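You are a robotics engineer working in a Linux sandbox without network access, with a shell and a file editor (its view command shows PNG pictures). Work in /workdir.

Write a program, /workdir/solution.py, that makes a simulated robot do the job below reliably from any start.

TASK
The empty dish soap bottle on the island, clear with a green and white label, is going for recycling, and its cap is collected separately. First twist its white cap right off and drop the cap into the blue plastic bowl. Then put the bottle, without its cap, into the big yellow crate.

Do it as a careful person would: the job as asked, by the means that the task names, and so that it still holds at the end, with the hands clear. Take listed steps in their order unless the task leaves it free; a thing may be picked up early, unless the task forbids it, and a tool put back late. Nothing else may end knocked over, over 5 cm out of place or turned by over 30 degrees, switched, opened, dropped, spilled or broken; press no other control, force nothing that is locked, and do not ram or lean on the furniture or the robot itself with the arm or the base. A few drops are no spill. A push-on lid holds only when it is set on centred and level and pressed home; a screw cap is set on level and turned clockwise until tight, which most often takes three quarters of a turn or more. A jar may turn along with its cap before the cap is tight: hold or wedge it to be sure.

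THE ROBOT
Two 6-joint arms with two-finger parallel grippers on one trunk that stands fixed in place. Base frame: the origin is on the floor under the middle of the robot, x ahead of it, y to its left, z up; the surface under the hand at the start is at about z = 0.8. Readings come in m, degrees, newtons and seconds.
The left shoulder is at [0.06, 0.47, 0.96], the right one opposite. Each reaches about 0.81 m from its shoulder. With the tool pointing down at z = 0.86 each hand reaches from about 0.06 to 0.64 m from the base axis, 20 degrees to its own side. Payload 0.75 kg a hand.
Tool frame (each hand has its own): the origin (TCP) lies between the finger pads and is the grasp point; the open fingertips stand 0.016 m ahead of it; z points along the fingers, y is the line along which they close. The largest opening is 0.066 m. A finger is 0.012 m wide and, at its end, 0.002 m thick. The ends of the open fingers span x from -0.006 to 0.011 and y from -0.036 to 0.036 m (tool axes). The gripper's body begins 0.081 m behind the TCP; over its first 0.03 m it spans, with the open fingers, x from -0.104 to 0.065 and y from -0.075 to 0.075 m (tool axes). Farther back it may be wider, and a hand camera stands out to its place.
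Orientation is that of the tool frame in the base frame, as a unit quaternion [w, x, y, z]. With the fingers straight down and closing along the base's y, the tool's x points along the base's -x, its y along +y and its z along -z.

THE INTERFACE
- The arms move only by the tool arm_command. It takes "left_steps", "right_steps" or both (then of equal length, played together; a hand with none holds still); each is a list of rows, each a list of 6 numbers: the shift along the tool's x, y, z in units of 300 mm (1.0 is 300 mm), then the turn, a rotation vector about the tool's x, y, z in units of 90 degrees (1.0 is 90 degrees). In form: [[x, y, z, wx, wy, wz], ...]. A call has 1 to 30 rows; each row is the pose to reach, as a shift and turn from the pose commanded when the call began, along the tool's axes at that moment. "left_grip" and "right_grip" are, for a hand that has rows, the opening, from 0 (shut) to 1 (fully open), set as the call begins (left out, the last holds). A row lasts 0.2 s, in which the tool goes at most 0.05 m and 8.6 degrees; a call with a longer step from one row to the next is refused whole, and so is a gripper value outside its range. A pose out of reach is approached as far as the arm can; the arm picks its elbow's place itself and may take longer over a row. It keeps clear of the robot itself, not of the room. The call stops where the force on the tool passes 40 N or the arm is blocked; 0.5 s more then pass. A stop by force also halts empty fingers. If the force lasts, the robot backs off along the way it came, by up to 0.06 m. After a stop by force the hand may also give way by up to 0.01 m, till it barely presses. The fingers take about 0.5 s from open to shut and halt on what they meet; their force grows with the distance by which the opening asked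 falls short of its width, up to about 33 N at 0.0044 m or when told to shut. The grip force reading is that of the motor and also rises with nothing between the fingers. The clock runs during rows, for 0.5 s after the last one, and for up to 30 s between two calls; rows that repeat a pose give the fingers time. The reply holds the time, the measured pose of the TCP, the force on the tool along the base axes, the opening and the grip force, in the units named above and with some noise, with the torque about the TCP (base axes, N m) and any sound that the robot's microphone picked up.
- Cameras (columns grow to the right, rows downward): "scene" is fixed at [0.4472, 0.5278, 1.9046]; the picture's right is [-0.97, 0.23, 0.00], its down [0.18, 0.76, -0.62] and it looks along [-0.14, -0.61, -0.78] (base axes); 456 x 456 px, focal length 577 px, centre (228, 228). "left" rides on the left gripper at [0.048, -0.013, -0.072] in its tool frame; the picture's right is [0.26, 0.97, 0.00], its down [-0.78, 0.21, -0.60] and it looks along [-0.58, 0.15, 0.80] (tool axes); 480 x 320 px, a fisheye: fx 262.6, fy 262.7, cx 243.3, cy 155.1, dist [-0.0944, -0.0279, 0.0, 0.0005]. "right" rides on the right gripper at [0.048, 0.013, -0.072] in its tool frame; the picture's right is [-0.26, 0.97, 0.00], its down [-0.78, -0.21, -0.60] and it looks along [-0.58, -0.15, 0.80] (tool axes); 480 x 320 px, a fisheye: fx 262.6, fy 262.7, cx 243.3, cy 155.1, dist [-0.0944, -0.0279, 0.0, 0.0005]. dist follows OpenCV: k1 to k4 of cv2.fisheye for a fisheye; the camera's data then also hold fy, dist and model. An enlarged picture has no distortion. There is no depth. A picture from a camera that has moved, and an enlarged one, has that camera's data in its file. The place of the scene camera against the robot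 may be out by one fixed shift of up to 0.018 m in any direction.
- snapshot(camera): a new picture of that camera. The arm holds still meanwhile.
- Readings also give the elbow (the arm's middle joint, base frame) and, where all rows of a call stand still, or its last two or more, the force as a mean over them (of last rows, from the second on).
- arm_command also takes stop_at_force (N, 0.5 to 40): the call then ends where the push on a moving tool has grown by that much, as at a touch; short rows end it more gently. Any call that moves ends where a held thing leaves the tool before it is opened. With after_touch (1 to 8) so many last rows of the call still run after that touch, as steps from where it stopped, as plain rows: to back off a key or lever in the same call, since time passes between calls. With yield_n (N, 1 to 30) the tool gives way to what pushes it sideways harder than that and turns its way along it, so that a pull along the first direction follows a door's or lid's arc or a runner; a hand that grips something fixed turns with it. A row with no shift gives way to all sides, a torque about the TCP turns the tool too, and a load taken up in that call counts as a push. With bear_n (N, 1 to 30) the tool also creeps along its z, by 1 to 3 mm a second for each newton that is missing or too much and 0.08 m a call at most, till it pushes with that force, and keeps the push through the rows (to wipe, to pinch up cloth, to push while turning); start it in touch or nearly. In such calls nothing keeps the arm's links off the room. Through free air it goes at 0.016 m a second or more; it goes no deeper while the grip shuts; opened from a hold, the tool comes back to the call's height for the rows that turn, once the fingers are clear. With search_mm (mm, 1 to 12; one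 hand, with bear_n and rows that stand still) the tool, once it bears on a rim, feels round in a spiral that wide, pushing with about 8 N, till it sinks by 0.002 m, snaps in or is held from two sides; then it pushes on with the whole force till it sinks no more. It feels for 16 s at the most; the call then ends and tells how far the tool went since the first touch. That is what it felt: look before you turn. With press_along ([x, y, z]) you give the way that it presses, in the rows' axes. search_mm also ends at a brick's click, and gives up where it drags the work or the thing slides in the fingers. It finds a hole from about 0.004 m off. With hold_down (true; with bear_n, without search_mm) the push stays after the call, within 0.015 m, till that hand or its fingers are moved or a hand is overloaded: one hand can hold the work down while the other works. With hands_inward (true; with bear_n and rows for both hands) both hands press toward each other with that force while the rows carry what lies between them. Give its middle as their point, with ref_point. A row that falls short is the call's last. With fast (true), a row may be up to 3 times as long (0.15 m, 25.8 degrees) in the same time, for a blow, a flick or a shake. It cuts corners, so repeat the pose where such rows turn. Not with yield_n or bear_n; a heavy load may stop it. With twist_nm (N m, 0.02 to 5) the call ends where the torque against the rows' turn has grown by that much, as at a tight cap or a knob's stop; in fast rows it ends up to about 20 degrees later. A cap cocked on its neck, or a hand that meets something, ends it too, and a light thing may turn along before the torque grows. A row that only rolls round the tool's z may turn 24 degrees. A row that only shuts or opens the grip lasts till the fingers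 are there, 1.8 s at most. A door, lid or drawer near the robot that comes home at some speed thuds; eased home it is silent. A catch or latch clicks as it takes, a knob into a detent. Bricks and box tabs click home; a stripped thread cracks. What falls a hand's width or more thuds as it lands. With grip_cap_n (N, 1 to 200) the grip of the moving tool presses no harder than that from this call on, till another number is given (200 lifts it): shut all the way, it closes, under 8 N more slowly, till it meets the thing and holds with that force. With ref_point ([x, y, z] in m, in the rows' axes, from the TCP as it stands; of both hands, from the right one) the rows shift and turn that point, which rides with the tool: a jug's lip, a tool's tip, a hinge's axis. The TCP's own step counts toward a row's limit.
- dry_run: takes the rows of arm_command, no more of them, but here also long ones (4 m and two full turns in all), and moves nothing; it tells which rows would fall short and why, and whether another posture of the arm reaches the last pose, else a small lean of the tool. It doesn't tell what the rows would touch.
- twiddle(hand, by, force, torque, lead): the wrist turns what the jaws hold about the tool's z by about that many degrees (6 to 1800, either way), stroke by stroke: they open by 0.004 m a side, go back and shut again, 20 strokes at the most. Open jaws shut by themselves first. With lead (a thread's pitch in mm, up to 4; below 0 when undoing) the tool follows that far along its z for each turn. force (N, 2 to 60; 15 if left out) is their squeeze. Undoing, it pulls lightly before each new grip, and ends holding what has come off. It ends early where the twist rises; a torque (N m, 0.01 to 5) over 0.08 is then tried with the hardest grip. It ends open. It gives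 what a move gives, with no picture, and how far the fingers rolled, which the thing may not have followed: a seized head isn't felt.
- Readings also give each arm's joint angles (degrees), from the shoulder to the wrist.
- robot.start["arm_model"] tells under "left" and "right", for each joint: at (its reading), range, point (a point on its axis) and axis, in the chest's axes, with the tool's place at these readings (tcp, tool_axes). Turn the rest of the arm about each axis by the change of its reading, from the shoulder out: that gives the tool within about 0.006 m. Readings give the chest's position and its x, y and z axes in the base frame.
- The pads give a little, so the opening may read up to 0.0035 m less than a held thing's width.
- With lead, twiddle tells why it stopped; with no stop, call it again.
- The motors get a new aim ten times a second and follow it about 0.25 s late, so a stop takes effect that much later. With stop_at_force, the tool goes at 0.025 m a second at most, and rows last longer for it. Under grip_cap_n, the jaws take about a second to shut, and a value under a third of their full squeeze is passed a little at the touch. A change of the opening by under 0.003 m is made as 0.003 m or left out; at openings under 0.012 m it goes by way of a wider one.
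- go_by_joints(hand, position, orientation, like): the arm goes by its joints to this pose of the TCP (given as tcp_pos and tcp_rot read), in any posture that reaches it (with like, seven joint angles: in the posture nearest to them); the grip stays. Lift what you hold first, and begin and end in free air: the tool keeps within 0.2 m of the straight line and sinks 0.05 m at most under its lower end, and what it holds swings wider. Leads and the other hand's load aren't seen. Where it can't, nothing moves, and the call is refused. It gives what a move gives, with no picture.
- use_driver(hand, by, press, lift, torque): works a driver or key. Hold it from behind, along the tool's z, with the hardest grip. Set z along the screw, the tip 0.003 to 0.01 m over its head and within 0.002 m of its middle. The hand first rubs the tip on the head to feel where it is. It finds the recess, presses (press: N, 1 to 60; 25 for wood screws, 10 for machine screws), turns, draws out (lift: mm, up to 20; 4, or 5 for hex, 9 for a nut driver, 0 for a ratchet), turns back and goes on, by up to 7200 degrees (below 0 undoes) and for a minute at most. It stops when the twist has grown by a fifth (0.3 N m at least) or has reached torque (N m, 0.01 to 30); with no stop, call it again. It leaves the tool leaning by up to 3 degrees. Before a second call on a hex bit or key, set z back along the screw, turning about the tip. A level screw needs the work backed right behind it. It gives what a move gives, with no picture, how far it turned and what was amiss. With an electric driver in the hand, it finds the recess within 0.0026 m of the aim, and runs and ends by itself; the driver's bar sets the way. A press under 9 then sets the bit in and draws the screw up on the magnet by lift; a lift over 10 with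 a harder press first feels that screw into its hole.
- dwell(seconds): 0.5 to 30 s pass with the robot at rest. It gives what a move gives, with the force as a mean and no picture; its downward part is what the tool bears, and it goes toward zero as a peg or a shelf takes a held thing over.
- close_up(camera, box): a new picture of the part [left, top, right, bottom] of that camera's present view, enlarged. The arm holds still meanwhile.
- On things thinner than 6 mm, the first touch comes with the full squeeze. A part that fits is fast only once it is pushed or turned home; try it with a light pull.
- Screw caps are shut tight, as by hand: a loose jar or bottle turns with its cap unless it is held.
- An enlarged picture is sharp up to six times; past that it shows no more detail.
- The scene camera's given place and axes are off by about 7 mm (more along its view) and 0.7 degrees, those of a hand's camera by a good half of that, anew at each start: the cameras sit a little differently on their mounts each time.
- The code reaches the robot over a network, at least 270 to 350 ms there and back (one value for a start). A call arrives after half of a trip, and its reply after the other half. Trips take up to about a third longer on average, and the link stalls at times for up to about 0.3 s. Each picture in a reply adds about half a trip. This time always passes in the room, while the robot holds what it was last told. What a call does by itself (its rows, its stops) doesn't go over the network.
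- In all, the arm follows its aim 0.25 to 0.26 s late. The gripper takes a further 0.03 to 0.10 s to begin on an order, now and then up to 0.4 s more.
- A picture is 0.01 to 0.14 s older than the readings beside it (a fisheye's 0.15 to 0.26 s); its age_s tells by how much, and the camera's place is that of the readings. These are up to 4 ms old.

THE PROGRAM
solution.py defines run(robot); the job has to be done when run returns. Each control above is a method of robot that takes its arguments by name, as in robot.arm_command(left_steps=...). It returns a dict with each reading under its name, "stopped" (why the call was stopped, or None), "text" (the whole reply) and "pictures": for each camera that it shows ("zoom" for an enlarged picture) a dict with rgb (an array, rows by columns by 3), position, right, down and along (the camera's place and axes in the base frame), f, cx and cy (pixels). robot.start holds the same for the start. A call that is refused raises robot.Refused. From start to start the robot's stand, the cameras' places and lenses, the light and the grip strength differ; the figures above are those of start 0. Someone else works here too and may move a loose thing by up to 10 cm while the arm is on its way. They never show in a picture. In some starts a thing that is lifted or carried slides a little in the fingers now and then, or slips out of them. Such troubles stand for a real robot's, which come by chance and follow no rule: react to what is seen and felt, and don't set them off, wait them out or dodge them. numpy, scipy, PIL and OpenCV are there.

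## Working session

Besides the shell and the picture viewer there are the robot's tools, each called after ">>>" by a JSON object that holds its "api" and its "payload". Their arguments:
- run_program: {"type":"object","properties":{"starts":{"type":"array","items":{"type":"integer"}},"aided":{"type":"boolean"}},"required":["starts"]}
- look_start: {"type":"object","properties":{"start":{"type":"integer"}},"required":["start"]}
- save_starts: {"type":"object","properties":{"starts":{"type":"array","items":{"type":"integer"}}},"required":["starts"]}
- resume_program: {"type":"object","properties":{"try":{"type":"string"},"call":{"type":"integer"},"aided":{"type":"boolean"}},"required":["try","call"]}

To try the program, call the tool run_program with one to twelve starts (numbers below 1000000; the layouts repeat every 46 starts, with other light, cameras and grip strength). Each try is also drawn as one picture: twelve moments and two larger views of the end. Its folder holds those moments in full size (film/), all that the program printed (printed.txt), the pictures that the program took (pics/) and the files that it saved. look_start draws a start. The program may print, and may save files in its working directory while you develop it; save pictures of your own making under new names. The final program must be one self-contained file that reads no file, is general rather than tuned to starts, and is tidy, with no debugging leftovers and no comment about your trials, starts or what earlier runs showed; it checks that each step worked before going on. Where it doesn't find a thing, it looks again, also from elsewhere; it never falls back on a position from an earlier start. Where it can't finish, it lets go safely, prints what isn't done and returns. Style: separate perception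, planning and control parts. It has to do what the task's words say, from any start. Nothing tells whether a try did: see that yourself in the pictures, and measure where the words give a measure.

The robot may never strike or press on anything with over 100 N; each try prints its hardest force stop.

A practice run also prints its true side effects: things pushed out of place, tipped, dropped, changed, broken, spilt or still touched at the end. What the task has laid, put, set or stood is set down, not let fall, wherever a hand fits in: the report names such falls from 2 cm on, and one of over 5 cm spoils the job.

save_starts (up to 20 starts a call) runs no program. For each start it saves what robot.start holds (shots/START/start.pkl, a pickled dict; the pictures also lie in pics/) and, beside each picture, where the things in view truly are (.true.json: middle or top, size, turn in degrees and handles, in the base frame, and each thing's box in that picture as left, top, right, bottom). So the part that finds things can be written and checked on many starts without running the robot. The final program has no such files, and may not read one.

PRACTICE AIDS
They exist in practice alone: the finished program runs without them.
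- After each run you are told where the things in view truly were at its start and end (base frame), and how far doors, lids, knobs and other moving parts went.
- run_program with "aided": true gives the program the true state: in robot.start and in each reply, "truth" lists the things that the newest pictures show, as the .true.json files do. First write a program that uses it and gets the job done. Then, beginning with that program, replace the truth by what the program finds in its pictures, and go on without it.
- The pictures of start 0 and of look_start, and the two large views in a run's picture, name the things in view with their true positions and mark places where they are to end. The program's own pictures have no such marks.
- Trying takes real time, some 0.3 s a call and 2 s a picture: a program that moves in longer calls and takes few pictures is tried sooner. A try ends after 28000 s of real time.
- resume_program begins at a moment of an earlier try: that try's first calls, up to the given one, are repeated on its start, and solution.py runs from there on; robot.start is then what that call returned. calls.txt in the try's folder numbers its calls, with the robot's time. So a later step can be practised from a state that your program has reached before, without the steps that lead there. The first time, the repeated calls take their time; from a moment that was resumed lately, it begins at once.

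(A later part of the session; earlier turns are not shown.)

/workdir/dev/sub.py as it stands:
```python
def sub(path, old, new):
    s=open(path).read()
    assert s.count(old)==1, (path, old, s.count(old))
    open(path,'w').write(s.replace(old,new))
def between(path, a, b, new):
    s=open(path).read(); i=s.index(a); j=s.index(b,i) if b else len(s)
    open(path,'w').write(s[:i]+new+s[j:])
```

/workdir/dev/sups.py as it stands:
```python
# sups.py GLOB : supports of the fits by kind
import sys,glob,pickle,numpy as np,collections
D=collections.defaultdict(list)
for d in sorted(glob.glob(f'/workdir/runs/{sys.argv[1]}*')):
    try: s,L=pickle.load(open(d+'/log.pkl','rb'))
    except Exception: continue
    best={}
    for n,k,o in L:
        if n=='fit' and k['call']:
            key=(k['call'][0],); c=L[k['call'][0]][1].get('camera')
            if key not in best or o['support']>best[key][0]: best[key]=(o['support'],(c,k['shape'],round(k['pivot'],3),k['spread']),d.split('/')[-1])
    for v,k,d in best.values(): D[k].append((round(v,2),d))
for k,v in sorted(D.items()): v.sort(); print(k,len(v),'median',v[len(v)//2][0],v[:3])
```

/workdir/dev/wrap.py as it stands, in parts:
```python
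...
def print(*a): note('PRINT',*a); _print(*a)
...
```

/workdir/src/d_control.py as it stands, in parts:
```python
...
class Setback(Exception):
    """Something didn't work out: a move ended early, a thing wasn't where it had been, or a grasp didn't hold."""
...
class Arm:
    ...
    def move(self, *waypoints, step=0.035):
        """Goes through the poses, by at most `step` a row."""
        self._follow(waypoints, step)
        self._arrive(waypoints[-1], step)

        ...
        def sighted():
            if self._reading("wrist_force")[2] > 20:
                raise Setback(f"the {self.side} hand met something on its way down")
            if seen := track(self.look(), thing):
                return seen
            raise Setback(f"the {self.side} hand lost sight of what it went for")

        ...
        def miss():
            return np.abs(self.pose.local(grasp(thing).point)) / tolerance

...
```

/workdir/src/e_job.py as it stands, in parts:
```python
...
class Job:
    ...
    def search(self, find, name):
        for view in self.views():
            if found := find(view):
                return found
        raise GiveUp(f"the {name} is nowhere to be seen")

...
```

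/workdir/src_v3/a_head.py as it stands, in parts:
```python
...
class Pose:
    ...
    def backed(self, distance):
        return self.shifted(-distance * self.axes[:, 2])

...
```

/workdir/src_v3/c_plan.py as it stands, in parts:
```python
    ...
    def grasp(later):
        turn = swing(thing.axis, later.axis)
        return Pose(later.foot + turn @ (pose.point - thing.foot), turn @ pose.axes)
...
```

>>> {"api": "run_program", "payload": {"starts": [127,128,129,130,131,132,133,134,135,136,137,138]}}

```text
start 127: the program ran to its end; ended at 148 s after 86 calls; force stops 0; side effects: none; picture: runs/026_start127/film.png
truly, at the start (base frame, m): dish soap bottle middle [0.37, -0.1, 0.906], turned -90.0 degrees; recycling crate middle [0.4, -0.45, 0.885], turned -90.0 degrees; dish soap bottle cap middle [0.37, -0.1, 1.008], turned -90.0 degrees; coffee mill crank middle [0.642, 0.327, 0.95], turned to 0.0 degrees (shut 0.0, open 360.0)
truly, at the end (base frame, m): dish soap bottle middle [0.391, -0.454, 0.919], turned -135.0 degrees; recycling crate middle [0.4, -0.45, 0.885], turned -90.0 degrees; coffee mill crank middle [0.642, 0.327, 0.95], turned to 0.0 degrees (shut 0.0, open 360.0); orange half middle [0.605, -0.505, 0.824], turned -90.0 degrees; squeezed orange peel middle [0.585, -0.365, 0.816], turned -90.0 degrees
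truly, parts that move: coffee mill crank turns from 0 (shut) to 360 (open) degrees: 0 at the start, 0 to 0 on the way, 0 at the end; juicer reamer turns from 0 (shut) to 360 (open) degrees: -0 at the start, -0 to -0 on the way, -0 at the end; blender speed dial turns from 0 (shut) to 100 (open) degrees: 0 at the start, 0 to 0 on the way, 0 at the end
The cap is in the bowl and the bottle is in the crate.

start 128: the program ran to its end; ended at 157 s after 91 calls; force stops 0; side effects: none; picture: runs/026_start128/film.png
truly, at the start (base frame, m): dish soap bottle middle [0.37, -0.15, 0.906], turned -90.0 degrees; recycling crate middle [0.4, -0.5, 0.885], turned -90.0 degrees; dish soap bottle cap middle [0.37, -0.15, 1.008], turned -90.0 degrees; coffee mill crank middle [0.642, 0.277, 0.95], turned to 0.0 degrees (shut 0.0, open 360.0)
truly, at the end (base frame, m): dish soap bottle middle [0.396, -0.492, 0.919], turned -140.0 degrees; recycling crate middle [0.4, -0.5, 0.885], turned -90.0 degrees; squeezed orange peel middle [0.585, -0.415, 0.816], turned -90.0 degrees
truly, parts that move: coffee mill crank turns from 0 (shut) to 360 (open) degrees: 0 at the start, 0 to 0 on the way, 0 at the end
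The cap is in the bowl and the bottle is in the crate.

start 129: the program ran to its end; ended at 147 s after 89 calls; force stops 0; side effects: none; picture: runs/026_start129/film.png
truly, at the start (base frame, m): dish soap bottle middle [0.37, -0.1, 0.906], turned -90.0 degrees; recycling crate middle [0.4, -0.45, 0.885], turned -90.0 degrees; dish soap bottle cap middle [0.37, -0.1, 1.008], turned -90.0 degrees; coffee mill crank middle [0.642, 0.328, 0.95], turned to 0.0 degrees (shut 0.0, open 360.0)
truly, at the end (base frame, m): dish soap bottle middle [0.407, -0.456, 0.919], turned -138.0 degrees; recycling crate middle [0.4, -0.45, 0.885], turned -90.0 degrees; coffee mill crank middle [0.642, 0.328, 0.95], turned to 0.0 degrees (shut 0.0, open 360.0); squeezed orange peel middle [0.585, -0.365, 0.816], turned -90.0 degrees; orange half middle [0.605, -0.505, 0.824], turned -90.0 degrees
truly, parts that move: coffee mill crank turns from 0 (shut) to 360 (open) degrees: 0 at the start, 0 to 0 on the way, 0 at the end; juicer reamer turns from 0 (shut) to 360 (open) degrees: -0 at the start, -0 to -0 on the way, -0 at the end; blender speed dial turns from 0 (shut) to 100 (open) degrees: 0 at the start, 0 to 0 on the way, 0 at the end
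The cap is in the bowl and the bottle is in the crate.

start 130: the program ran to its end; ended at 147 s after 87 calls; force stops 0; side effects: none; picture: runs/026_start130/film.png
truly, at the start (base frame, m): dish soap bottle middle [0.37, -0.15, 0.906], turned -90.0 degrees; recycling crate middle [0.4, -0.5, 0.885], turned -90.0 degrees; dish soap bottle cap middle [0.37, -0.15, 1.008], turned -90.0 degrees; squeezed orange peel middle [0.585, -0.415, 0.816], turned -90.0 degrees; orange half middle [0.605, -0.555, 0.824], turned -90.0 degrees; coffee mill crank middle [0.642, 0.278, 0.95], turned to 0.0 degrees (shut 0.0, open 360.0); juice glass middle [0.668, -0.41, 0.848], turned -90.0 degrees
truly, at the end (base frame, m): dish soap bottle middle [0.416, -0.493, 0.919], turned -141.0 degrees; recycling crate middle [0.4, -0.5, 0.885], turned -90.0 degrees; squeezed orange peel middle [0.585, -0.415, 0.816], turned -90.0 degrees
truly, parts that move: coffee mill crank turns from 0 (shut) to 360 (open) degrees: 0 at the start, 0 to 0 on the way, 0 at the end; blender speed dial turns from 0 (shut) to 100 (open) degrees: 0 at the start, 0 to 0 on the way, 0 at the end
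The cap is in the bowl and the bottle is in the crate.

start 131: the program ran to its end; ended at 239 s after 134 calls; force stops 0; side effects: none; picture: runs/026_start131/film.png
truly, at the start (base frame, m): dish soap bottle middle [0.37, -0.1, 0.906], turned -90.0 degrees; recycling crate middle [0.4, -0.45, 0.885], turned -90.0 degrees; dish soap bottle cap middle [0.37, -0.1, 1.008], turned -90.0 degrees; coffee mill crank middle [0.642, 0.327, 0.95], turned to 0.0 degrees (shut 0.0, open 360.0); squeezed orange peel middle [0.585, -0.365, 0.816], turned -90.0 degrees
truly, at the end (base frame, m): dish soap bottle middle [0.408, -0.434, 0.919], turned -135.0 degrees; recycling crate middle [0.4, -0.45, 0.885], turned -90.0 degrees; orange half middle [0.605, -0.505, 0.824], turned -90.0 degrees; squeezed orange peel middle [0.585, -0.365, 0.816], turned -90.0 degrees
truly, parts that move: coffee mill crank turns from 0 (shut) to 360 (open) degrees: 0 at the start, 0 to 0 on the way, 0 at the end; juicer arm turns from -70 (shut) to 0 (open) degrees: -70 at the start, -70 to -70 on the way, -70 at the end; juicer reamer turns from 0 (shut) to 360 (open) degrees: -0 at the start, -0 to -0 on the way, -0 at the end
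Setback: the right hand didn't come close enough to its grasp.
The cap is in the bowl and the bottle is in the crate.

start 132: the program ran to its end; ended at 152 s after 92 calls; force stops 0; side effects: none; picture: runs/026_start132/film.png
truly, at the start (base frame, m): dish soap bottle middle [0.37, -0.15, 0.906], turned -90.0 degrees; recycling crate middle [0.4, -0.5, 0.885], turned -90.0 degrees; dish soap bottle cap middle [0.37, -0.15, 1.008], turned -90.0 degrees; squeezed orange peel middle [0.585, -0.415, 0.816], turned -90.0 degrees; teaspoon middle [0.59, -0.281, 0.802], turned 0.0 degrees; coffee mill crank middle [0.642, 0.278, 0.95], turned to 0.0 degrees (shut 0.0, open 360.0)
truly, at the end (base frame, m): dish soap bottle middle [0.392, -0.509, 0.919], turned -142.0 degrees; recycling crate middle [0.4, -0.5, 0.885], turned -90.0 degrees; coffee mill crank middle [0.642, 0.278, 0.95], turned to 0.0 degrees (shut 0.0, open 360.0); squeezed orange peel middle [0.585, -0.415, 0.816], turned -90.0 degrees
truly, parts that move: coffee mill crank turns from 0 (shut) to 360 (open) degrees: 0 at the start, 0 to 0 on the way, 0 at the end; juicer reamer turns from 0 (shut) to 360 (open) degrees: -0 at the start, -0 to -0 on the way, -0 at the end; blender speed dial turns from 0 (shut) to 100 (open) degrees: 0 at the start, 0 to 0 on the way, 0 at the end
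The cap is in the bowl and the bottle is in the crate.

start 133: the program ran to its end; ended at 152 s after 94 calls; force stops 0; side effects: none; picture: runs/026_start133/film.png
truly, at the start (base frame, m): dish soap bottle middle [0.37, -0.1, 0.906], turned -90.0 degrees; recycling crate middle [0.4, -0.45, 0.885], turned -90.0 degrees; dish soap bottle cap middle [0.37, -0.1, 1.008], turned -90.0 degrees; coffee mill crank middle [0.642, 0.327, 0.95], turned to 0.0 degrees (shut 0.0, open 360.0)
truly, at the end (base frame, m): dish soap bottle middle [0.386, -0.449, 0.919], turned -135.0 degrees; recycling crate middle [0.4, -0.45, 0.885], turned -90.0 degrees; coffee mill crank middle [0.642, 0.327, 0.95], turned to 0.0 degrees (shut 0.0, open 360.0); orange half middle [0.605, -0.505, 0.824], turned -90.0 degrees; squeezed orange peel middle [0.585, -0.365, 0.816], turned -90.0 degrees
truly, parts that move: coffee mill crank turns from 0 (shut) to 360 (open) degrees: 0 at the start, 0 to 0 on the way, 0 at the end; juicer reamer turns from 0 (shut) to 360 (open) degrees: -0 at the start, -0 to -0 on the way, -0 at the end; blender speed dial turns from 0 (shut) to 100 (open) degrees: 0 at the start, 0 to 0 on the way, 0 at the end
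The cap is in the bowl and the bottle is in the crate.

start 134: the program ran to its end; ended at 159 s after 94 calls; force stops 0; side effects: none; picture: runs/026_start134/film.png
truly, at the start (base frame, m): dish soap bottle middle [0.37, -0.1, 0.906], turned -90.0 degrees; recycling crate middle [0.4, -0.45, 0.885], turned -90.0 degrees; dish soap bottle cap middle [0.37, -0.1, 1.008], turned -90.0 degrees; coffee mill crank middle [0.642, 0.327, 0.95], turned to 0.0 degrees (shut 0.0, open 360.0)
truly, at the end (base frame, m): dish soap bottle middle [0.437, -0.442, 0.919], turned -133.0 degrees; recycling crate middle [0.4, -0.45, 0.885], turned -90.0 degrees; coffee mill crank middle [0.642, 0.327, 0.95], turned to 0.0 degrees (shut 0.0, open 360.0); orange half middle [0.605, -0.505, 0.824], turned -90.0 degrees; squeezed orange peel middle [0.585, -0.365, 0.816], turned -90.0 degrees
truly, parts that move: coffee mill crank turns from 0 (shut) to 360 (open) degrees: 0 at the start, 0 to 0 on the way, 0 at the end; juicer arm turns from -70 (shut) to 0 (open) degrees: -70 at the start, -70 to -70 on the way, -70 at the end; juicer reamer turns from 0 (shut) to 360 (open) degrees: -0 at the start, -0 to -0 on the way, -0 at the end
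The cap is in the bowl and the bottle is in the crate.

start 135: the program ran to its end; ended at 158 s after 90 calls; force stops 0; side effects: none; picture: runs/026_start135/film.png
truly, at the start (base frame, m): dish soap bottle middle [0.37, -0.1, 0.906], turned -90.0 degrees; recycling crate middle [0.4, -0.45, 0.885], turned -90.0 degrees; dish soap bottle cap middle [0.37, -0.1, 1.008], turned -90.0 degrees; coffee mill crank middle [0.642, 0.327, 0.95], turned to 0.0 degrees (shut 0.0, open 360.0)
truly, at the end (base frame, m): dish soap bottle middle [0.394, -0.44, 0.918], turned -135.0 degrees; recycling crate middle [0.4, -0.45, 0.885], turned -90.0 degrees; coffee mill crank middle [0.642, 0.327, 0.95], turned to 0.0 degrees (shut 0.0, open 360.0); orange half middle [0.605, -0.505, 0.824], turned -90.0 degrees; squeezed orange peel middle [0.585, -0.365, 0.816], turned -90.0 degrees
truly, parts that move: coffee mill crank turns from 0 (shut) to 360 (open) degrees: 0 at the start, 0 to 0 on the way, 0 at the end; juicer reamer turns from 0 (shut) to 360 (open) degrees: -0 at the start, -0 to -0 on the way, -0 at the end; blender speed dial turns from 0 (shut) to 100 (open) degrees: 0 at the start, 0 to 0 on the way, 0 at the end
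The cap is in the bowl and the bottle is in the crate.

start 136: the program ran to its end; ended at 150 s after 90 calls; force stops 0; side effects: none; picture: runs/026_start136/film.png
truly, at the start (base frame, m): dish soap bottle middle [0.37, -0.1, 0.906], turned -90.0 degrees; recycling crate middle [0.4, -0.45, 0.885], turned -90.0 degrees; dish soap bottle cap middle [0.37, -0.1, 1.008], turned -90.0 degrees; coffee mill crank middle [0.642, 0.328, 0.95], turned to 0.0 degrees (shut 0.0, open 360.0)
truly, at the end (base frame, m): dish soap bottle middle [0.399, -0.46, 0.919], turned -138.0 degrees; recycling crate middle [0.4, -0.45, 0.885], turned -90.0 degrees; coffee mill crank middle [0.642, 0.328, 0.95], turned to 0.0 degrees (shut 0.0, open 360.0); orange half middle [0.605, -0.505, 0.824], turned -90.0 degrees; squeezed orange peel middle [0.585, -0.365, 0.816], turned -90.0 degrees
truly, parts that move: coffee mill crank turns from 0 (shut) to 360 (open) degrees: 0 at the start, 0 to 0 on the way, 0 at the end; juicer reamer turns from 0 (shut) to 360 (open) degrees: -0 at the start, -0 to -0 on the way, -0 at the end; blender speed dial turns from 0 (shut) to 100 (open) degrees: 0 at the start, 0 to 0 on the way, 0 at the end
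The cap is in the bowl and the bottle is in the crate.

start 137: the program ran to its end; ended at 156 s after 91 calls; force stops 0; side effects: none; picture: runs/026_start137/film.png
truly, at the start (base frame, m): dish soap bottle middle [0.37, -0.1, 0.906], turned -90.0 degrees; recycling crate middle [0.4, -0.45, 0.885], turned -90.0 degrees; dish soap bottle cap middle [0.37, -0.1, 1.008], turned -90.0 degrees; coffee mill crank middle [0.642, 0.327, 0.95], turned to 0.0 degrees (shut 0.0, open 360.0)
truly, at the end (base frame, m): dish soap bottle middle [0.4, -0.465, 0.919], turned -139.0 degrees; recycling crate middle [0.4, -0.45, 0.885], turned -90.0 degrees; squeezed orange peel middle [0.585, -0.365, 0.816], turned -90.0 degrees; orange half middle [0.605, -0.505, 0.824], turned -90.0 degrees
truly, parts that move: coffee mill crank turns from 0 (shut) to 360 (open) degrees: 0 at the start, 0 to 0 on the way, 0 at the end; blender speed dial turns from 0 (shut) to 100 (open) degrees: 0 at the start, 0 to 0 on the way, 0 at the end
The cap is in the bowl and the bottle is in the crate.

start 138: the program ran to its end; ended at 147 s after 88 calls; force stops 0; side effects: none; picture: runs/026_start138/film.png
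truly, at the start (base frame, m): dish soap bottle middle [0.37, -0.05, 0.906], turned -90.0 degrees; recycling crate middle [0.4, -0.4, 0.885], turned -90.0 degrees; dish soap bottle cap middle [0.37, -0.05, 1.008], turned -90.0 degrees; coffee mill crank middle [0.642, 0.378, 0.95], turned to 0.0 degrees (shut 0.0, open 360.0)
truly, at the end (base frame, m): dish soap bottle middle [0.41, -0.405, 0.919], turned -133.0 degrees; recycling crate middle [0.4, -0.4, 0.885], turned -90.0 degrees; orange half middle [0.605, -0.455, 0.824], turned -90.0 degrees; orange half middle [0.605, -0.54, 0.824], turned -90.0 degrees
truly, parts that move: coffee mill crank turns from 0 (shut) to 360 (open) degrees: 0 at the start, 0 to 0 on the way, 0 at the end; juicer arm turns from -70 (shut) to 0 (open) degrees: -70 at the start, -70 to -70 on the way, -70 at the end
The cap is in the bowl and the bottle is in the crate.
```

```bash
cd /workdir && python3 dev/ends.py 026 | cut -c1-70; awk '!/fit/ || !s[$1]++' runs/026_start131/notes.txt | sed -n '/^\[2[0-9]\]/,/PRINT/p' | sed -E 's/ Mz [-0-9.]+//; s/arm_ //; s/fit capped_bottle at/fit/' | cut -c1-125 | head -32
```

```text
026_start127 calls 86 Fmax 17 29 held [31, 53] ok 
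026_start128 calls 91 Fmax 18 26 held [30, 53] ok 
026_start129 calls 89 Fmax 17 33 held [30, 54] ok 
026_start130 calls 87 Fmax 18 24 held [30, 53] ok 
026_start131 calls 134 Fmax 17 32 held [30, 54] Setback: the right han
026_start132 calls 92 Fmax 21 22 held [30, 53] ok 
026_start133 calls 94 Fmax 17 34 held [30, 53] ok 
026_start134 calls 94 Fmax 17 33 held [30, 53] ok 
026_start135 calls 90 Fmax 17 32 held [30, 53] ok 
026_start136 calls 90 Fmax 16 30 held [30, 54] ok 
026_start137 calls 91 Fmax 17 32 held [30, 53] ok 
026_start138 calls 88 Fmax 18 30 held [30, 54] ok 
[20]    fit [ 0.3634 -0.1033  1.0211] moved [14.3 10.9  5.1] axis [-1. -2.] sup 0.74 tool [-59.7  -4.   77. ]
[21] r t=35.5 n 3  [0.3447, -0.1218, 1.0779] F [-12.3, -14.6, -7.9] w 0.0661 0.0 q [51, 18, 62, 0, 99, 0]  
[22] r t=36.9 n 2  [0.363, -0.105, 1.064] F [-14.1, -15.9, -9.5] w 0.0661 0.0 q [50, 23, 58, 0, 97, 0]  
[23]    fit [ 0.3669 -0.1028  1.0172] moved [ 3.4  0.5 -3.9] axis [-3.6 -3.2] sup 0.72 tool [-1.6 -1.3 46.6]
[24] r t=40.4 n 2  [0.3695, -0.0999, 1.0333] F [8.6, 11.2, 6.9] w 0.0661 0.0 q [50, 23, 63, 0, 90, 0]  
[25] r t=41.9 n 1  [0.3677, -0.1025, 1.0086] F [14.8, 18.3, 5.8] w 0.0661 0.0 q [50, 22, 70, -1, 85, 0]  
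[26]    fit [ 0.3701 -0.1018  1.0144] moved [ 3.2  1.  -2.8] axis [-2.8 -2.3] sup 0.61 tool [-2.4 -0.8 -6.3]
[27] r t=46.6 n 5  [0.3681, -0.1024, 1.0359] F [2.5, 2.5, 7.1] w 0.0661 0.1 q [50, 23, 63, 1, 92, 0]  
[28]    fit [ 0.3698 -0.1016  1.0144] moved [-0.5  0.1 -0.6] axis [-0.6 -0.7] sup 0.61 tool [-0.3 -0.1 20.2]
[29] r t=50.5 n 3  [0.368, -0.1032, 1.0008] F [15.3, 17.7, 5.2] w 0.0661 0.0 q [50, 22, 70, -1, 84, 0]  
[30]    fit [ 0.3682 -0.1031  1.0158] moved [ 1.   0.5 -1.1] axis [-4.2 -3.4] sup 0.65 tool [ -0.4   0.2 -15.7]
[31] r t=55.5 n 6  [0.3683, -0.103, 1.0343] F [3.1, 4.8, 6.9] w 0.0661 0.1 q [50, 22, 64, 0, 90, 0]  
[32]    fit [ 0.37   -0.1018  1.0146] moved [-0.2 -0.  -0.7] axis [-0.6 -0.7] sup 0.63 tool [-0.4  0.8 18.7]
[33] r t=59.5 n 3  [0.3712, -0.1015, 1.018] F [3.2, 2.9, 6.8] w 0.0661 0.2 q [50, 24, 64, 0, 91, 0]  
[34]    fit [ 0.3702 -0.1019  1.0145] moved [ 0.1 -0.2 -0. ] axis [-1.5 -0.5] sup 0.61 tool [1.3 1.3 2.2]
[34] PRINT Setback: the right hand didn't come close enough to its grasp.
```

View /workdir/pics/a.png

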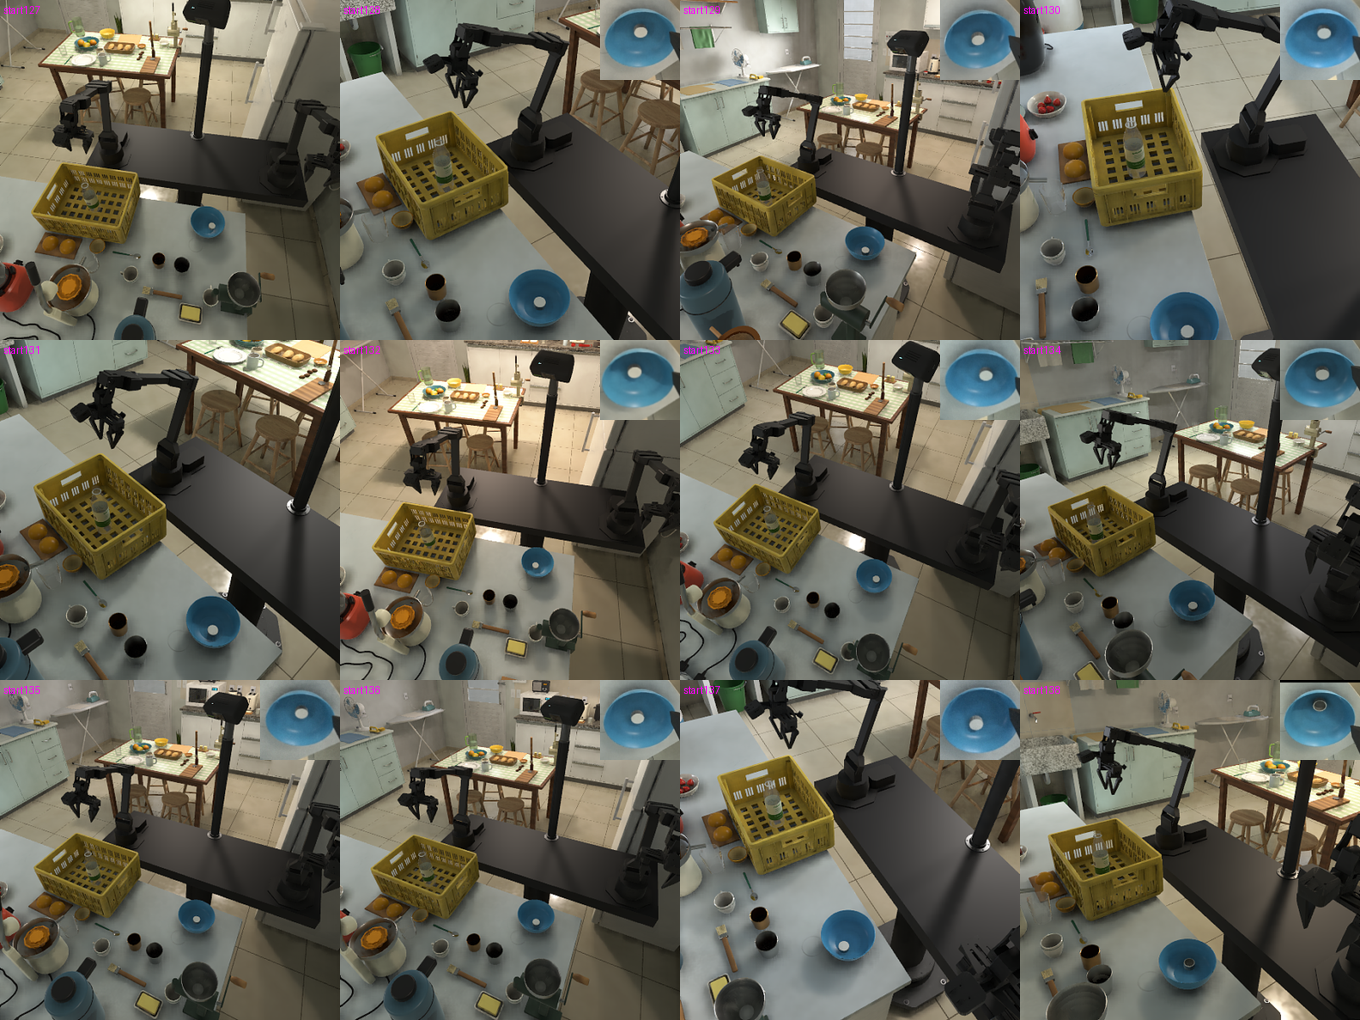

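```bash
cd /workdir && python3 - <<'EOF'
exec(open('dev/sub.py').read())
between('src/d_control.py','        for allowance in (1.0, 1.0, 1.5, 2.0):','    def lower_to','''        for allowance in (1.0, 1.0, 1.5, 1.5):
            if np.all(miss() < allowance):
                break
            self.move(grasp(thing).backed(0.02), grasp(thing), step=0.012)
            thing = sighted()
        if np.any(miss() > 2):
            raise Setback(f"the {self.side} hand didn't come close enough to its grasp")
        return thing

''')
EOF
./build.sh; grep -H SETTLE runs/026*/notes.txt | cut -c15-17,28-; python3 dev/ev14.py 026; python3 - <<'EOF'
import glob,re,collections
C=collections.Counter()
for f in sorted(glob.glob('/workdir/runs/02[2-6]*/notes.txt')):
    seen=set(); k=collections.Counter()
    for l in open(f):
        m=re.search(r'^\[(\d+)\].*fit (\w+) at \[(.*?)\].*tool \[(.*?)\]',l)
        if m and m[2]!='label_outline' and m[1] not in seen:
            seen.add(m[1]); t=[float(x) for x in m[4].split()]; z=float(m[3].split()[2])
            if t[2]<(35 if m[2]=='upper_bottle' else 25): k[m[2][:3]+('cap' if z>.98 else 'body')]+=1
    for a,b in k.items(): C[a,b]+=1
print(sorted(C.items()))
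EOF
```

```text
127:[31] SETTLE [-3.1  3.3 -1.6] [-3.1  3.3 -1.6]
128:[34] SETTLE [-1.3  0.  -2. ] [-1.3  0.  -2. ]
129:[32] SETTLE [-0.2 -0.8  3.6] [ 0.6  0.2 -2. ]
130:[30] SETTLE [-1.7  1.7 -0.1] [-1.7  1.7 -0.1]
131:[77] SETTLE [-2.3 -2.2  5.1] [0.9 1.8 2.2]
132:[33] SETTLE [-1.1  1.5  5.1] [-0.5  0.8  1.9]
133:[37] SETTLE [-2.2 -0.9  3.5] [1.1 0.8 3.9]
134:[37] SETTLE [-1.9 -1.3 -3.3] [-0.9 -0.3 -0.7]
135:[32] SETTLE [-5.4  1.3  5. ] [0.7 0.7 2.8]
136:[34] SETTLE [-2.3 -0.4  6.2] [-0.8  0.6 -1.5]
137:[35] SETTLE [-0.8 -2.6  5.1] [-0.   1.1 -2.1]
138:[31] SETTLE [-2.2 -0.2  7.4] [-0.4 -0.   2.7]
by readings [-2.6, -2.0, -1.7, -1.7, -1.3, -0.5, 1.5, 1.6, 1.7, 2.6, 2.7, 4.0]
seen (last) [3.4, 0.4, 4.1, -1.0, 3.0, 4.8, 0.5, 2.7, 0.5, 3.7, 2.8, 5.1]
seen (first) [2.9, -0.2, 3.8, -0.7, 4.1, 6.7, 1.3, 3.3, 2.4, 3.8, 0.0, 6.7]
x [-1.2, -1.7, -0.5, -0.8, 0.0, 0.2, -4.1, 2.0, 0.2, 0.2, 1.6, -4.5]
start [137, 129, 128, 136, 127, 134, 131, 132, 130, 138, 135, 133] sup 0.5263157894736842 corr 0.2481747344300298 resid 2.145612993703671 2.47215392193798
[(('capbody', 1), 43), (('capbody', 2), 3), (('capcap', 1), 20), (('capcap', 2), 12), (('capcap', 3), 7), (('capcap', 4), 6), (('capcap', 7), 1), (('uppbody', 1), 45), (('uppbody', 2), 1)]
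```

>>> {"api": "run_program", "payload": {"starts": [139,140,141,142,143,144,145,146,147,148,149,150]}}

```text
start 139: the program ran to its end; ended at 149 s after 91 calls; force stops 0; side effects: none; picture: runs/027_start139/film.png
truly, at the start (base frame, m): dish soap bottle middle [0.37, -0.15, 0.906], turned -90.0 degrees; recycling crate middle [0.4, -0.5, 0.885], turned -90.0 degrees; dish soap bottle cap middle [0.37, -0.15, 1.008], turned -90.0 degrees; coffee mill crank middle [0.642, 0.278, 0.95], turned to 0.0 degrees (shut 0.0, open 360.0)
truly, at the end (base frame, m): dish soap bottle middle [0.393, -0.498, 0.919], turned -142.0 degrees; recycling crate middle [0.4, -0.5, 0.885], turned -90.0 degrees; squeezed orange peel middle [0.585, -0.415, 0.816], turned -90.0 degrees; orange half middle [0.605, -0.555, 0.824], turned -90.0 degrees
truly, parts that move: coffee mill crank turns from 0 (shut) to 360 (open) degrees: 0 at the start, 0 to 0 on the way, 0 at the end; juicer reamer turns from 0 (shut) to 360 (open) degrees: -0 at the start, -0 to -0 on the way, -0 at the end
The cap is in the bowl and the bottle is in the crate.

start 140: the program ran to its end; ended at 150 s after 87 calls; force stops 0; side effects: none; picture: runs/027_start140/film.png
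truly, at the start (base frame, m): dish soap bottle middle [0.37, -0.1, 0.906], turned -90.0 degrees; recycling crate middle [0.4, -0.45, 0.885], turned -90.0 degrees; dish soap bottle cap middle [0.37, -0.1, 1.008], turned -90.0 degrees; coffee mill crank middle [0.642, 0.327, 0.95], turned to 0.0 degrees (shut 0.0, open 360.0)
truly, at the end (base frame, m): dish soap bottle middle [0.404, -0.456, 0.919], turned -137.0 degrees; recycling crate middle [0.4, -0.45, 0.885], turned -90.0 degrees; coffee mill crank middle [0.642, 0.327, 0.95], turned to 0.0 degrees (shut 0.0, open 360.0); squeezed orange peel middle [0.585, -0.365, 0.816], turned -90.0 degrees; orange half middle [0.605, -0.505, 0.824], turned -90.0 degrees
truly, parts that move: coffee mill crank turns from 0 (shut) to 360 (open) degrees: 0 at the start, 0 to 0 on the way, 0 at the end; juicer arm turns from -70 (shut) to 0 (open) degrees: -70 at the start, -70 to -70 on the way, -70 at the end; juicer reamer turns from 0 (shut) to 360 (open) degrees: -0 at the start, -0 to -0 on the way, -0 at the end; blender speed dial turns from 0 (shut) to 100 (open) degrees: 0 at the start, 0 to 0 on the way, 0 at the end
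The cap is in the bowl and the bottle is in the crate.

start 141: the program ran to its end; ended at 163 s after 98 calls; force stops 0; side effects: none; picture: runs/027_start141/film.png
truly, at the start (base frame, m): dish soap bottle middle [0.37, -0.05, 0.906], turned -90.0 degrees; recycling crate middle [0.4, -0.4, 0.885], turned -90.0 degrees; dish soap bottle cap middle [0.37, -0.05, 1.008], turned -90.0 degrees; coffee mill crank middle [0.642, 0.378, 0.95], turned to 0.0 degrees (shut 0.0, open 360.0)
truly, at the end (base frame, m): dish soap bottle middle [0.42, -0.399, 0.919], turned -125.0 degrees; recycling crate middle [0.4, -0.4, 0.885], turned -90.0 degrees; coffee mill crank middle [0.642, 0.378, 0.95], turned to 0.0 degrees (shut 0.0, open 360.0); orange half middle [0.605, -0.455, 0.824], turned -90.0 degrees; orange half middle [0.605, -0.54, 0.824], turned -90.0 degrees
truly, parts that move: coffee mill crank turns from 0 (shut) to 360 (open) degrees: 0 at the start, 0 to 0 on the way, 0 at the end; juicer arm turns from -70 (shut) to 0 (open) degrees: -70 at the start, -70 to -70 on the way, -70 at the end; juicer reamer turns from 0 (shut) to 360 (open) degrees: -0 at the start, -0 to -0 on the way, -0 at the end; blender speed dial turns from 0 (shut) to 100 (open) degrees: 0 at the start, 0 to 0 on the way, 0 at the end; blender rotor turns from 0 (shut) to 360 (open) degrees: 0 at the start, 0 to 0 on the way, 0 at the end
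The cap is in the bowl and the bottle is in the crate.

start 142: the program ran to its end; ended at 155 s after 94 calls; force stops 0; side effects: none; picture: runs/027_start142/film.png
truly, at the start (base frame, m): dish soap bottle middle [0.37, -0.15, 0.906], turned -90.0 degrees; recycling crate middle [0.4, -0.5, 0.885], turned -90.0 degrees; dish soap bottle cap middle [0.37, -0.15, 1.008], turned -90.0 degrees
truly, at the end (base frame, m): dish soap bottle middle [0.407, -0.52, 0.919], turned -142.0 degrees; recycling crate middle [0.4, -0.5, 0.885], turned -90.0 degrees; squeezed orange peel middle [0.585, -0.415, 0.816], turned -90.0 degrees; coffee mill crank middle [0.642, 0.278, 0.95], turned to 0.0 degrees (shut 0.0, open 360.0)
truly, parts that move: coffee mill crank turns from 0 (shut) to 360 (open) degrees: 0 at the start, 0 to 0 on the way, 0 at the end; blender speed dial turns from 0 (shut) to 100 (open) degrees: 0 at the start, 0 to 0 on the way, 0 at the end; juicer reamer turns from 0 (shut) to 360 (open) degrees: -0 at the start, -0 to -0 on the way, -0 at the end
The cap is in the bowl and the bottle is in the crate.

start 143: the program ran to its end; ended at 151 s after 91 calls; force stops 0; side effects: none; picture: runs/027_start143/film.png
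truly, at the start (base frame, m): dish soap bottle middle [0.37, -0.1, 0.906], turned -90.0 degrees; recycling crate middle [0.4, -0.45, 0.885], turned -90.0 degrees; dish soap bottle cap middle [0.37, -0.1, 1.008], turned -90.0 degrees; coffee mill crank middle [0.642, 0.327, 0.95], turned to 0.0 degrees (shut 0.0, open 360.0)
truly, at the end (base frame, m): dish soap bottle middle [0.396, -0.428, 0.919], turned -132.0 degrees; recycling crate middle [0.4, -0.45, 0.885], turned -90.0 degrees; coffee mill crank middle [0.642, 0.327, 0.95], turned to 0.0 degrees (shut 0.0, open 360.0); orange half middle [0.605, -0.505, 0.824], turned -90.0 degrees; squeezed orange peel middle [0.585, -0.365, 0.816], turned -90.0 degrees
truly, parts that move: coffee mill crank turns from 0 (shut) to 360 (open) degrees: 0 at the start, 0 to 0 on the way, 0 at the end; juicer arm turns from -70 (shut) to 0 (open) degrees: -70 at the start, -70 to -70 on the way, -70 at the end; juicer reamer turns from 0 (shut) to 360 (open) degrees: -0 at the start, -0 to -0 on the way, -0 at the end; blender speed dial turns from 0 (shut) to 100 (open) degrees: 0 at the start, 0 to 0 on the way, 0 at the end
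The cap is in the bowl and the bottle is in the crate.

start 144: the program ran to its end; ended at 152 s after 91 calls; force stops 0; side effects: none; picture: runs/027_start144/film.png
truly, at the start (base frame, m): dish soap bottle middle [0.37, -0.05, 0.906], turned -90.0 degrees; recycling crate middle [0.4, -0.4, 0.885], turned -90.0 degrees; dish soap bottle cap middle [0.37, -0.05, 1.008], turned -90.0 degrees; coffee mill crank middle [0.642, 0.378, 0.95], turned to 0.0 degrees (shut 0.0, open 360.0)
truly, at the end (base frame, m): dish soap bottle middle [0.421, -0.423, 0.918], turned -136.0 degrees; recycling crate middle [0.4, -0.4, 0.885], turned -90.0 degrees; orange half middle [0.605, -0.455, 0.824], turned -90.0 degrees; orange half middle [0.605, -0.54, 0.824], turned -90.0 degrees
truly, parts that move: coffee mill crank turns from 0 (shut) to 360 (open) degrees: 0 at the start, 0 to 0 on the way, 0 at the end; juicer arm turns from -70 (shut) to 0 (open) degrees: -70 at the start, -70 to -70 on the way, -70 at the end; juicer reamer turns from 0 (shut) to 360 (open) degrees: -0 at the start, -0 to -0 on the way, -0 at the end; blender speed dial turns from 0 (shut) to 100 (open) degrees: 0 at the start, 0 to 0 on the way, 0 at the end; blender rotor turns from 0 (shut) to 360 (open) degrees: 0 at the start, 0 to 0 on the way, 0 at the end
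The cap is in the bowl and the bottle is in the crate.

start 145: the program ran to its end; ended at 152 s after 88 calls; force stops 0; side effects: none; picture: runs/027_start145/film.png
truly, at the start (base frame, m): dish soap bottle middle [0.37, -0.15, 0.906], turned -90.0 degrees; recycling crate middle [0.4, -0.5, 0.885], turned -90.0 degrees; dish soap bottle cap middle [0.37, -0.15, 1.008], turned -90.0 degrees; coffee mill crank middle [0.642, 0.277, 0.95], turned to 0.0 degrees (shut 0.0, open 360.0)
truly, at the end (base frame, m): dish soap bottle middle [0.415, -0.476, 0.919], turned -136.0 degrees; recycling crate middle [0.4, -0.5, 0.885], turned -90.0 degrees; coffee mill crank middle [0.642, 0.277, 0.95], turned to 0.0 degrees (shut 0.0, open 360.0); squeezed orange peel middle [0.585, -0.415, 0.816], turned -90.0 degrees
truly, parts that move: coffee mill crank turns from 0 (shut) to 360 (open) degrees: 0 at the start, 0 to 0 on the way, 0 at the end; juicer arm turns from -70 (shut) to 0 (open) degrees: -70 at the start, -70 to -70 on the way, -70 at the end; juicer reamer turns from 0 (shut) to 360 (open) degrees: -0 at the start, -0 to -0 on the way, -0 at the end; blender speed dial turns from 0 (shut) to 100 (open) degrees: 0 at the start, 0 to 0 on the way, 0 at the end
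The cap is in the bowl and the bottle is in the crate.

start 146: the program ran to its end; ended at 151 s after 90 calls; force stops 0; side effects: none; picture: runs/027_start146/film.png
truly, at the start (base frame, m): dish soap bottle middle [0.37, -0.1, 0.906], turned -90.0 degrees; recycling crate middle [0.4, -0.45, 0.885], turned -90.0 degrees; dish soap bottle cap middle [0.37, -0.1, 1.008], turned -90.0 degrees; coffee mill crank middle [0.642, 0.328, 0.95], turned to 0.0 degrees (shut 0.0, open 360.0)
truly, at the end (base frame, m): dish soap bottle middle [0.404, -0.428, 0.919], turned -132.0 degrees; recycling crate middle [0.4, -0.45, 0.885], turned -90.0 degrees; coffee mill crank middle [0.642, 0.328, 0.95], turned to 0.0 degrees (shut 0.0, open 360.0); squeezed orange peel middle [0.585, -0.365, 0.816], turned -90.0 degrees; orange half middle [0.605, -0.505, 0.824], turned -90.0 degrees
truly, parts that move: coffee mill crank turns from 0 (shut) to 360 (open) degrees: 0 at the start, 0 to 0 on the way, 0 at the end; juicer arm turns from -70 (shut) to 0 (open) degrees: -70 at the start, -70 to -70 on the way, -70 at the end; juicer reamer turns from 0 (shut) to 360 (open) degrees: -0 at the start, -0 to -0 on the way, -0 at the end; blender speed dial turns from 0 (shut) to 100 (open) degrees: 0 at the start, 0 to 0 on the way, 0 at the end
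The cap is in the bowl and the bottle is in the crate.

start 147: the program ran to its end; ended at 150 s after 90 calls; force stops 0; side effects: none; picture: runs/027_start147/film.png
truly, at the start (base frame, m): dish soap bottle middle [0.37, -0.05, 0.906], turned -90.0 degrees; recycling crate middle [0.4, -0.4, 0.885], turned -90.0 degrees; dish soap bottle cap middle [0.37, -0.05, 1.008], turned -90.0 degrees; plastic bowl middle [0.39, 0.16, 0.83], turned -90.0 degrees
truly, at the end (base frame, m): dish soap bottle middle [0.422, -0.409, 0.919], turned -134.0 degrees; recycling crate middle [0.4, -0.4, 0.885], turned -90.0 degrees; orange half middle [0.605, -0.455, 0.824], turned -90.0 degrees; orange half middle [0.605, -0.54, 0.824], turned -90.0 degrees
truly, parts that move: coffee mill crank turns from 0 (shut) to 360 (open) degrees: 0 at the start, 0 to 0 on the way, 0 at the end; juicer arm turns from -70 (shut) to 0 (open) degrees: -70 at the start, -70 to -70 on the way, -70 at the end
The cap is in the bowl and the bottle is in the crate.

start 148: the program ran to its end; ended at 170 s after 95 calls; force stops 0; side effects: none; picture: runs/027_start148/film.png
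truly, at the start (base frame, m): dish soap bottle middle [0.37, -0.15, 0.906], turned -90.0 degrees; recycling crate middle [0.4, -0.5, 0.885], turned -90.0 degrees; dish soap bottle cap middle [0.37, -0.15, 1.008], turned -90.0 degrees
truly, at the end (base frame, m): dish soap bottle middle [0.433, -0.515, 0.919], turned -145.0 degrees; recycling crate middle [0.4, -0.5, 0.885], turned -90.0 degrees; squeezed orange peel middle [0.585, -0.415, 0.816], turned -90.0 degrees; coffee mill crank middle [0.642, 0.278, 0.95], turned to 0.0 degrees (shut 0.0, open 360.0); orange half middle [0.605, -0.555, 0.824], turned -90.0 degrees
truly, parts that move: coffee mill crank turns from 0 (shut) to 360 (open) degrees: 0 at the start, 0 to 0 on the way, 0 at the end; juicer arm turns from -70 (shut) to 0 (open) degrees: -70 at the start, -70 to -70 on the way, -70 at the end; juicer reamer turns from 0 (shut) to 360 (open) degrees: -0 at the start, -0 to -0 on the way, -0 at the end; blender speed dial turns from 0 (shut) to 100 (open) degrees: 0 at the start, 0 to 0 on the way, 0 at the end; blender rotor turns from 0 (shut) to 360 (open) degrees: 0 at the start, 0 to 0 on the way, 0 at the end
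The cap is in the bowl and the bottle is in the crate.

start 149: the program ran to its end; ended at 149 s after 88 calls; force stops 0; side effects: none; picture: runs/027_start149/film.png
truly, at the start (base frame, m): dish soap bottle middle [0.37, -0.1, 0.906], turned -90.0 degrees; recycling crate middle [0.4, -0.45, 0.885], turned -90.0 degrees; dish soap bottle cap middle [0.37, -0.1, 1.008], turned -90.0 degrees; coffee mill crank middle [0.642, 0.328, 0.95], turned to 0.0 degrees (shut 0.0, open 360.0)
truly, at the end (base frame, m): dish soap bottle middle [0.407, -0.448, 0.919], turned -131.0 degrees; recycling crate middle [0.4, -0.45, 0.885], turned -90.0 degrees; coffee mill crank middle [0.642, 0.328, 0.95], turned to 0.0 degrees (shut 0.0, open 360.0); orange half middle [0.605, -0.505, 0.824], turned -90.0 degrees; squeezed orange peel middle [0.585, -0.365, 0.816], turned -90.0 degrees
truly, parts that move: coffee mill crank turns from 0 (shut) to 360 (open) degrees: 0 at the start, 0 to 0 on the way, 0 at the end; juicer arm turns from -70 (shut) to 0 (open) degrees: -70 at the start, -70 to -70 on the way, -70 at the end; juicer reamer turns from 0 (shut) to 360 (open) degrees: -0 at the start, -0 to -0 on the way, -0 at the end
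The cap is in the bowl and the bottle is in the crate.

start 150: the program ran to its end; ended at 155 s after 93 calls; force stops 0; side effects: none; picture: runs/027_start150/film.png
truly, at the start (base frame, m): dish soap bottle middle [0.37, -0.05, 0.906], turned -90.0 degrees; recycling crate middle [0.4, -0.4, 0.885], turned -90.0 degrees; dish soap bottle cap middle [0.37, -0.05, 1.008], turned -90.0 degrees; coffee mill crank middle [0.642, 0.377, 0.95], turned to 0.0 degrees (shut 0.0, open 360.0)
truly, at the end (base frame, m): dish soap bottle middle [0.42, -0.405, 0.919], turned -127.0 degrees; recycling crate middle [0.4, -0.4, 0.885], turned -90.0 degrees; coffee mill crank middle [0.642, 0.377, 0.95], turned to 0.0 degrees (shut 0.0, open 360.0); orange half middle [0.605, -0.455, 0.824], turned -90.0 degrees; orange half middle [0.605, -0.54, 0.824], turned -90.0 degrees
truly, parts that move: coffee mill crank turns from 0 (shut) to 360 (open) degrees: 0 at the start, 0 to 0 on the way, 0 at the end; juicer arm turns from -70 (shut) to 0 (open) degrees: -70 at the start, -70 to -70 on the way, -70 at the end; juicer reamer turns from 0 (shut) to 360 (open) degrees: -0 at the start, -0 to -0 on the way, -0 at the end; blender speed dial turns from 0 (shut) to 100 (open) degrees: 0 at the start, 0 to 0 on the way, 0 at the end; blender rotor turns from 0 (shut) to 360 (open) degrees: 0 at the start, 0 to 0 on the way, 0 at the end
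The cap is in the bowl and the bottle is in the crate.
```

```bash
cd /workdir && python3 dev/ends.py 027 | cut -c1-70; python3 dev/sups.py '02[4-7]' | sed 's/_start/:/g' | cut -c1-150
```

```text
027_start139 calls 91 Fmax 21 27 held [30, 53] ok 
027_start140 calls 87 Fmax 18 32 held [30, 54] ok 
027_start141 calls 98 Fmax 17 34 held [30, 54] ok 
027_start142 calls 94 Fmax 18 31 held [30, 53] ok 
027_start143 calls 91 Fmax 19 30 held [30, 53] ok 
027_start144 calls 91 Fmax 16 36 held [31, 28, 54] ok 
027_start145 calls 88 Fmax 21 25 held [30, 53] ok 
027_start146 calls 90 Fmax 17 32 held [30, 54] ok 
027_start147 calls 90 Fmax 16 35 held [30, 54] ok 
027_start148 calls 95 Fmax 19 34 held [30, 53] ok 
027_start149 calls 88 Fmax 17 28 held [30, 54] ok 
027_start150 calls 93 Fmax 17 37 held [30, 53] ok 
('left', 'capped_bottle', 0.125, 0.005) 127 median 0.88 [(0.71, '027:149'), (0.74, '027:150'), (0.76, '024:123')]
('left', 'capped_bottle', 0.125, 0.018) 45 median 0.9 [(0.77, '024:122'), (0.77, '027:144'), (0.78, '026:132')]
('left', 'capped_bottle', 0.125, 0.02) 42 median 0.86 [(0.72, '026:128'), (0.75, '027:147'), (0.77, '024:122')]
('left', 'label_outline', 0.12, 0.005) 82 median 0.9 [(0.73, '026:137'), (0.73, '027:149'), (0.74, '027:148')]
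('right', 'capped_bottle', 0.216, 0.005) 81 median 0.72 [(0.62, '024:125'), (0.64, '027:144'), (0.65, '026:137')]
('right', 'capped_bottle', 0.216, 0.018) 42 median 0.71 [(0.6, '026:132'), (0.65, '026:132'), (0.65, '027:143')]
('right', 'capped_bottle', 0.216, 0.02) 42 median 0.75 [(0.68, '024:122'), (0.69, '027:139'), (0.7, '025:104')]
('right', 'open_bottle', 0.11, 0.02) 41 median 0.83 [(0.73, '024:126'), (0.74, '026:131'), (0.76, '027:142')]
('right', 'open_bottle', 0.12, 0.02) 41 median 0.81 [(0.74, '025:107'), (0.76, '024:121'), (0.76, '026:132')]
('right', 'upper_bottle', 0.12, 0.005) 89 median 0.81 [(0.67, '024:124'), (0.68, '027:146'), (0.69, '026:137')]
('right', 'upper_bottle', 0.12, 0.018) 35 median 0.81 [(0.72, '026:135'), (0.75, '026:132'), (0.77, '024:121')]
('scene', 'capped_bottle', 0.072, 0.014) 3 median 0.3 [(0.24, '027:148'), (0.3, '027:141'), (0.44, '027:150')]
('scene', 'capped_bottle', 0.11, 0.014) 45 median 0.89 [(0.05, '027:142'), (0.47, '027:141'), (0.62, '027:150')]
('scene', 'open_bottle', 0.072, 0.014) 3 median 0.21 [(0.19, '027:141'), (0.21, '027:150'), (0.22, '027:148')]
('scene', 'open_bottle', 0.11, 0.014) 46 median 0.89 [(0.19, '024:110'), (0.36, '026:132'), (0.37, '027:148')]
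```

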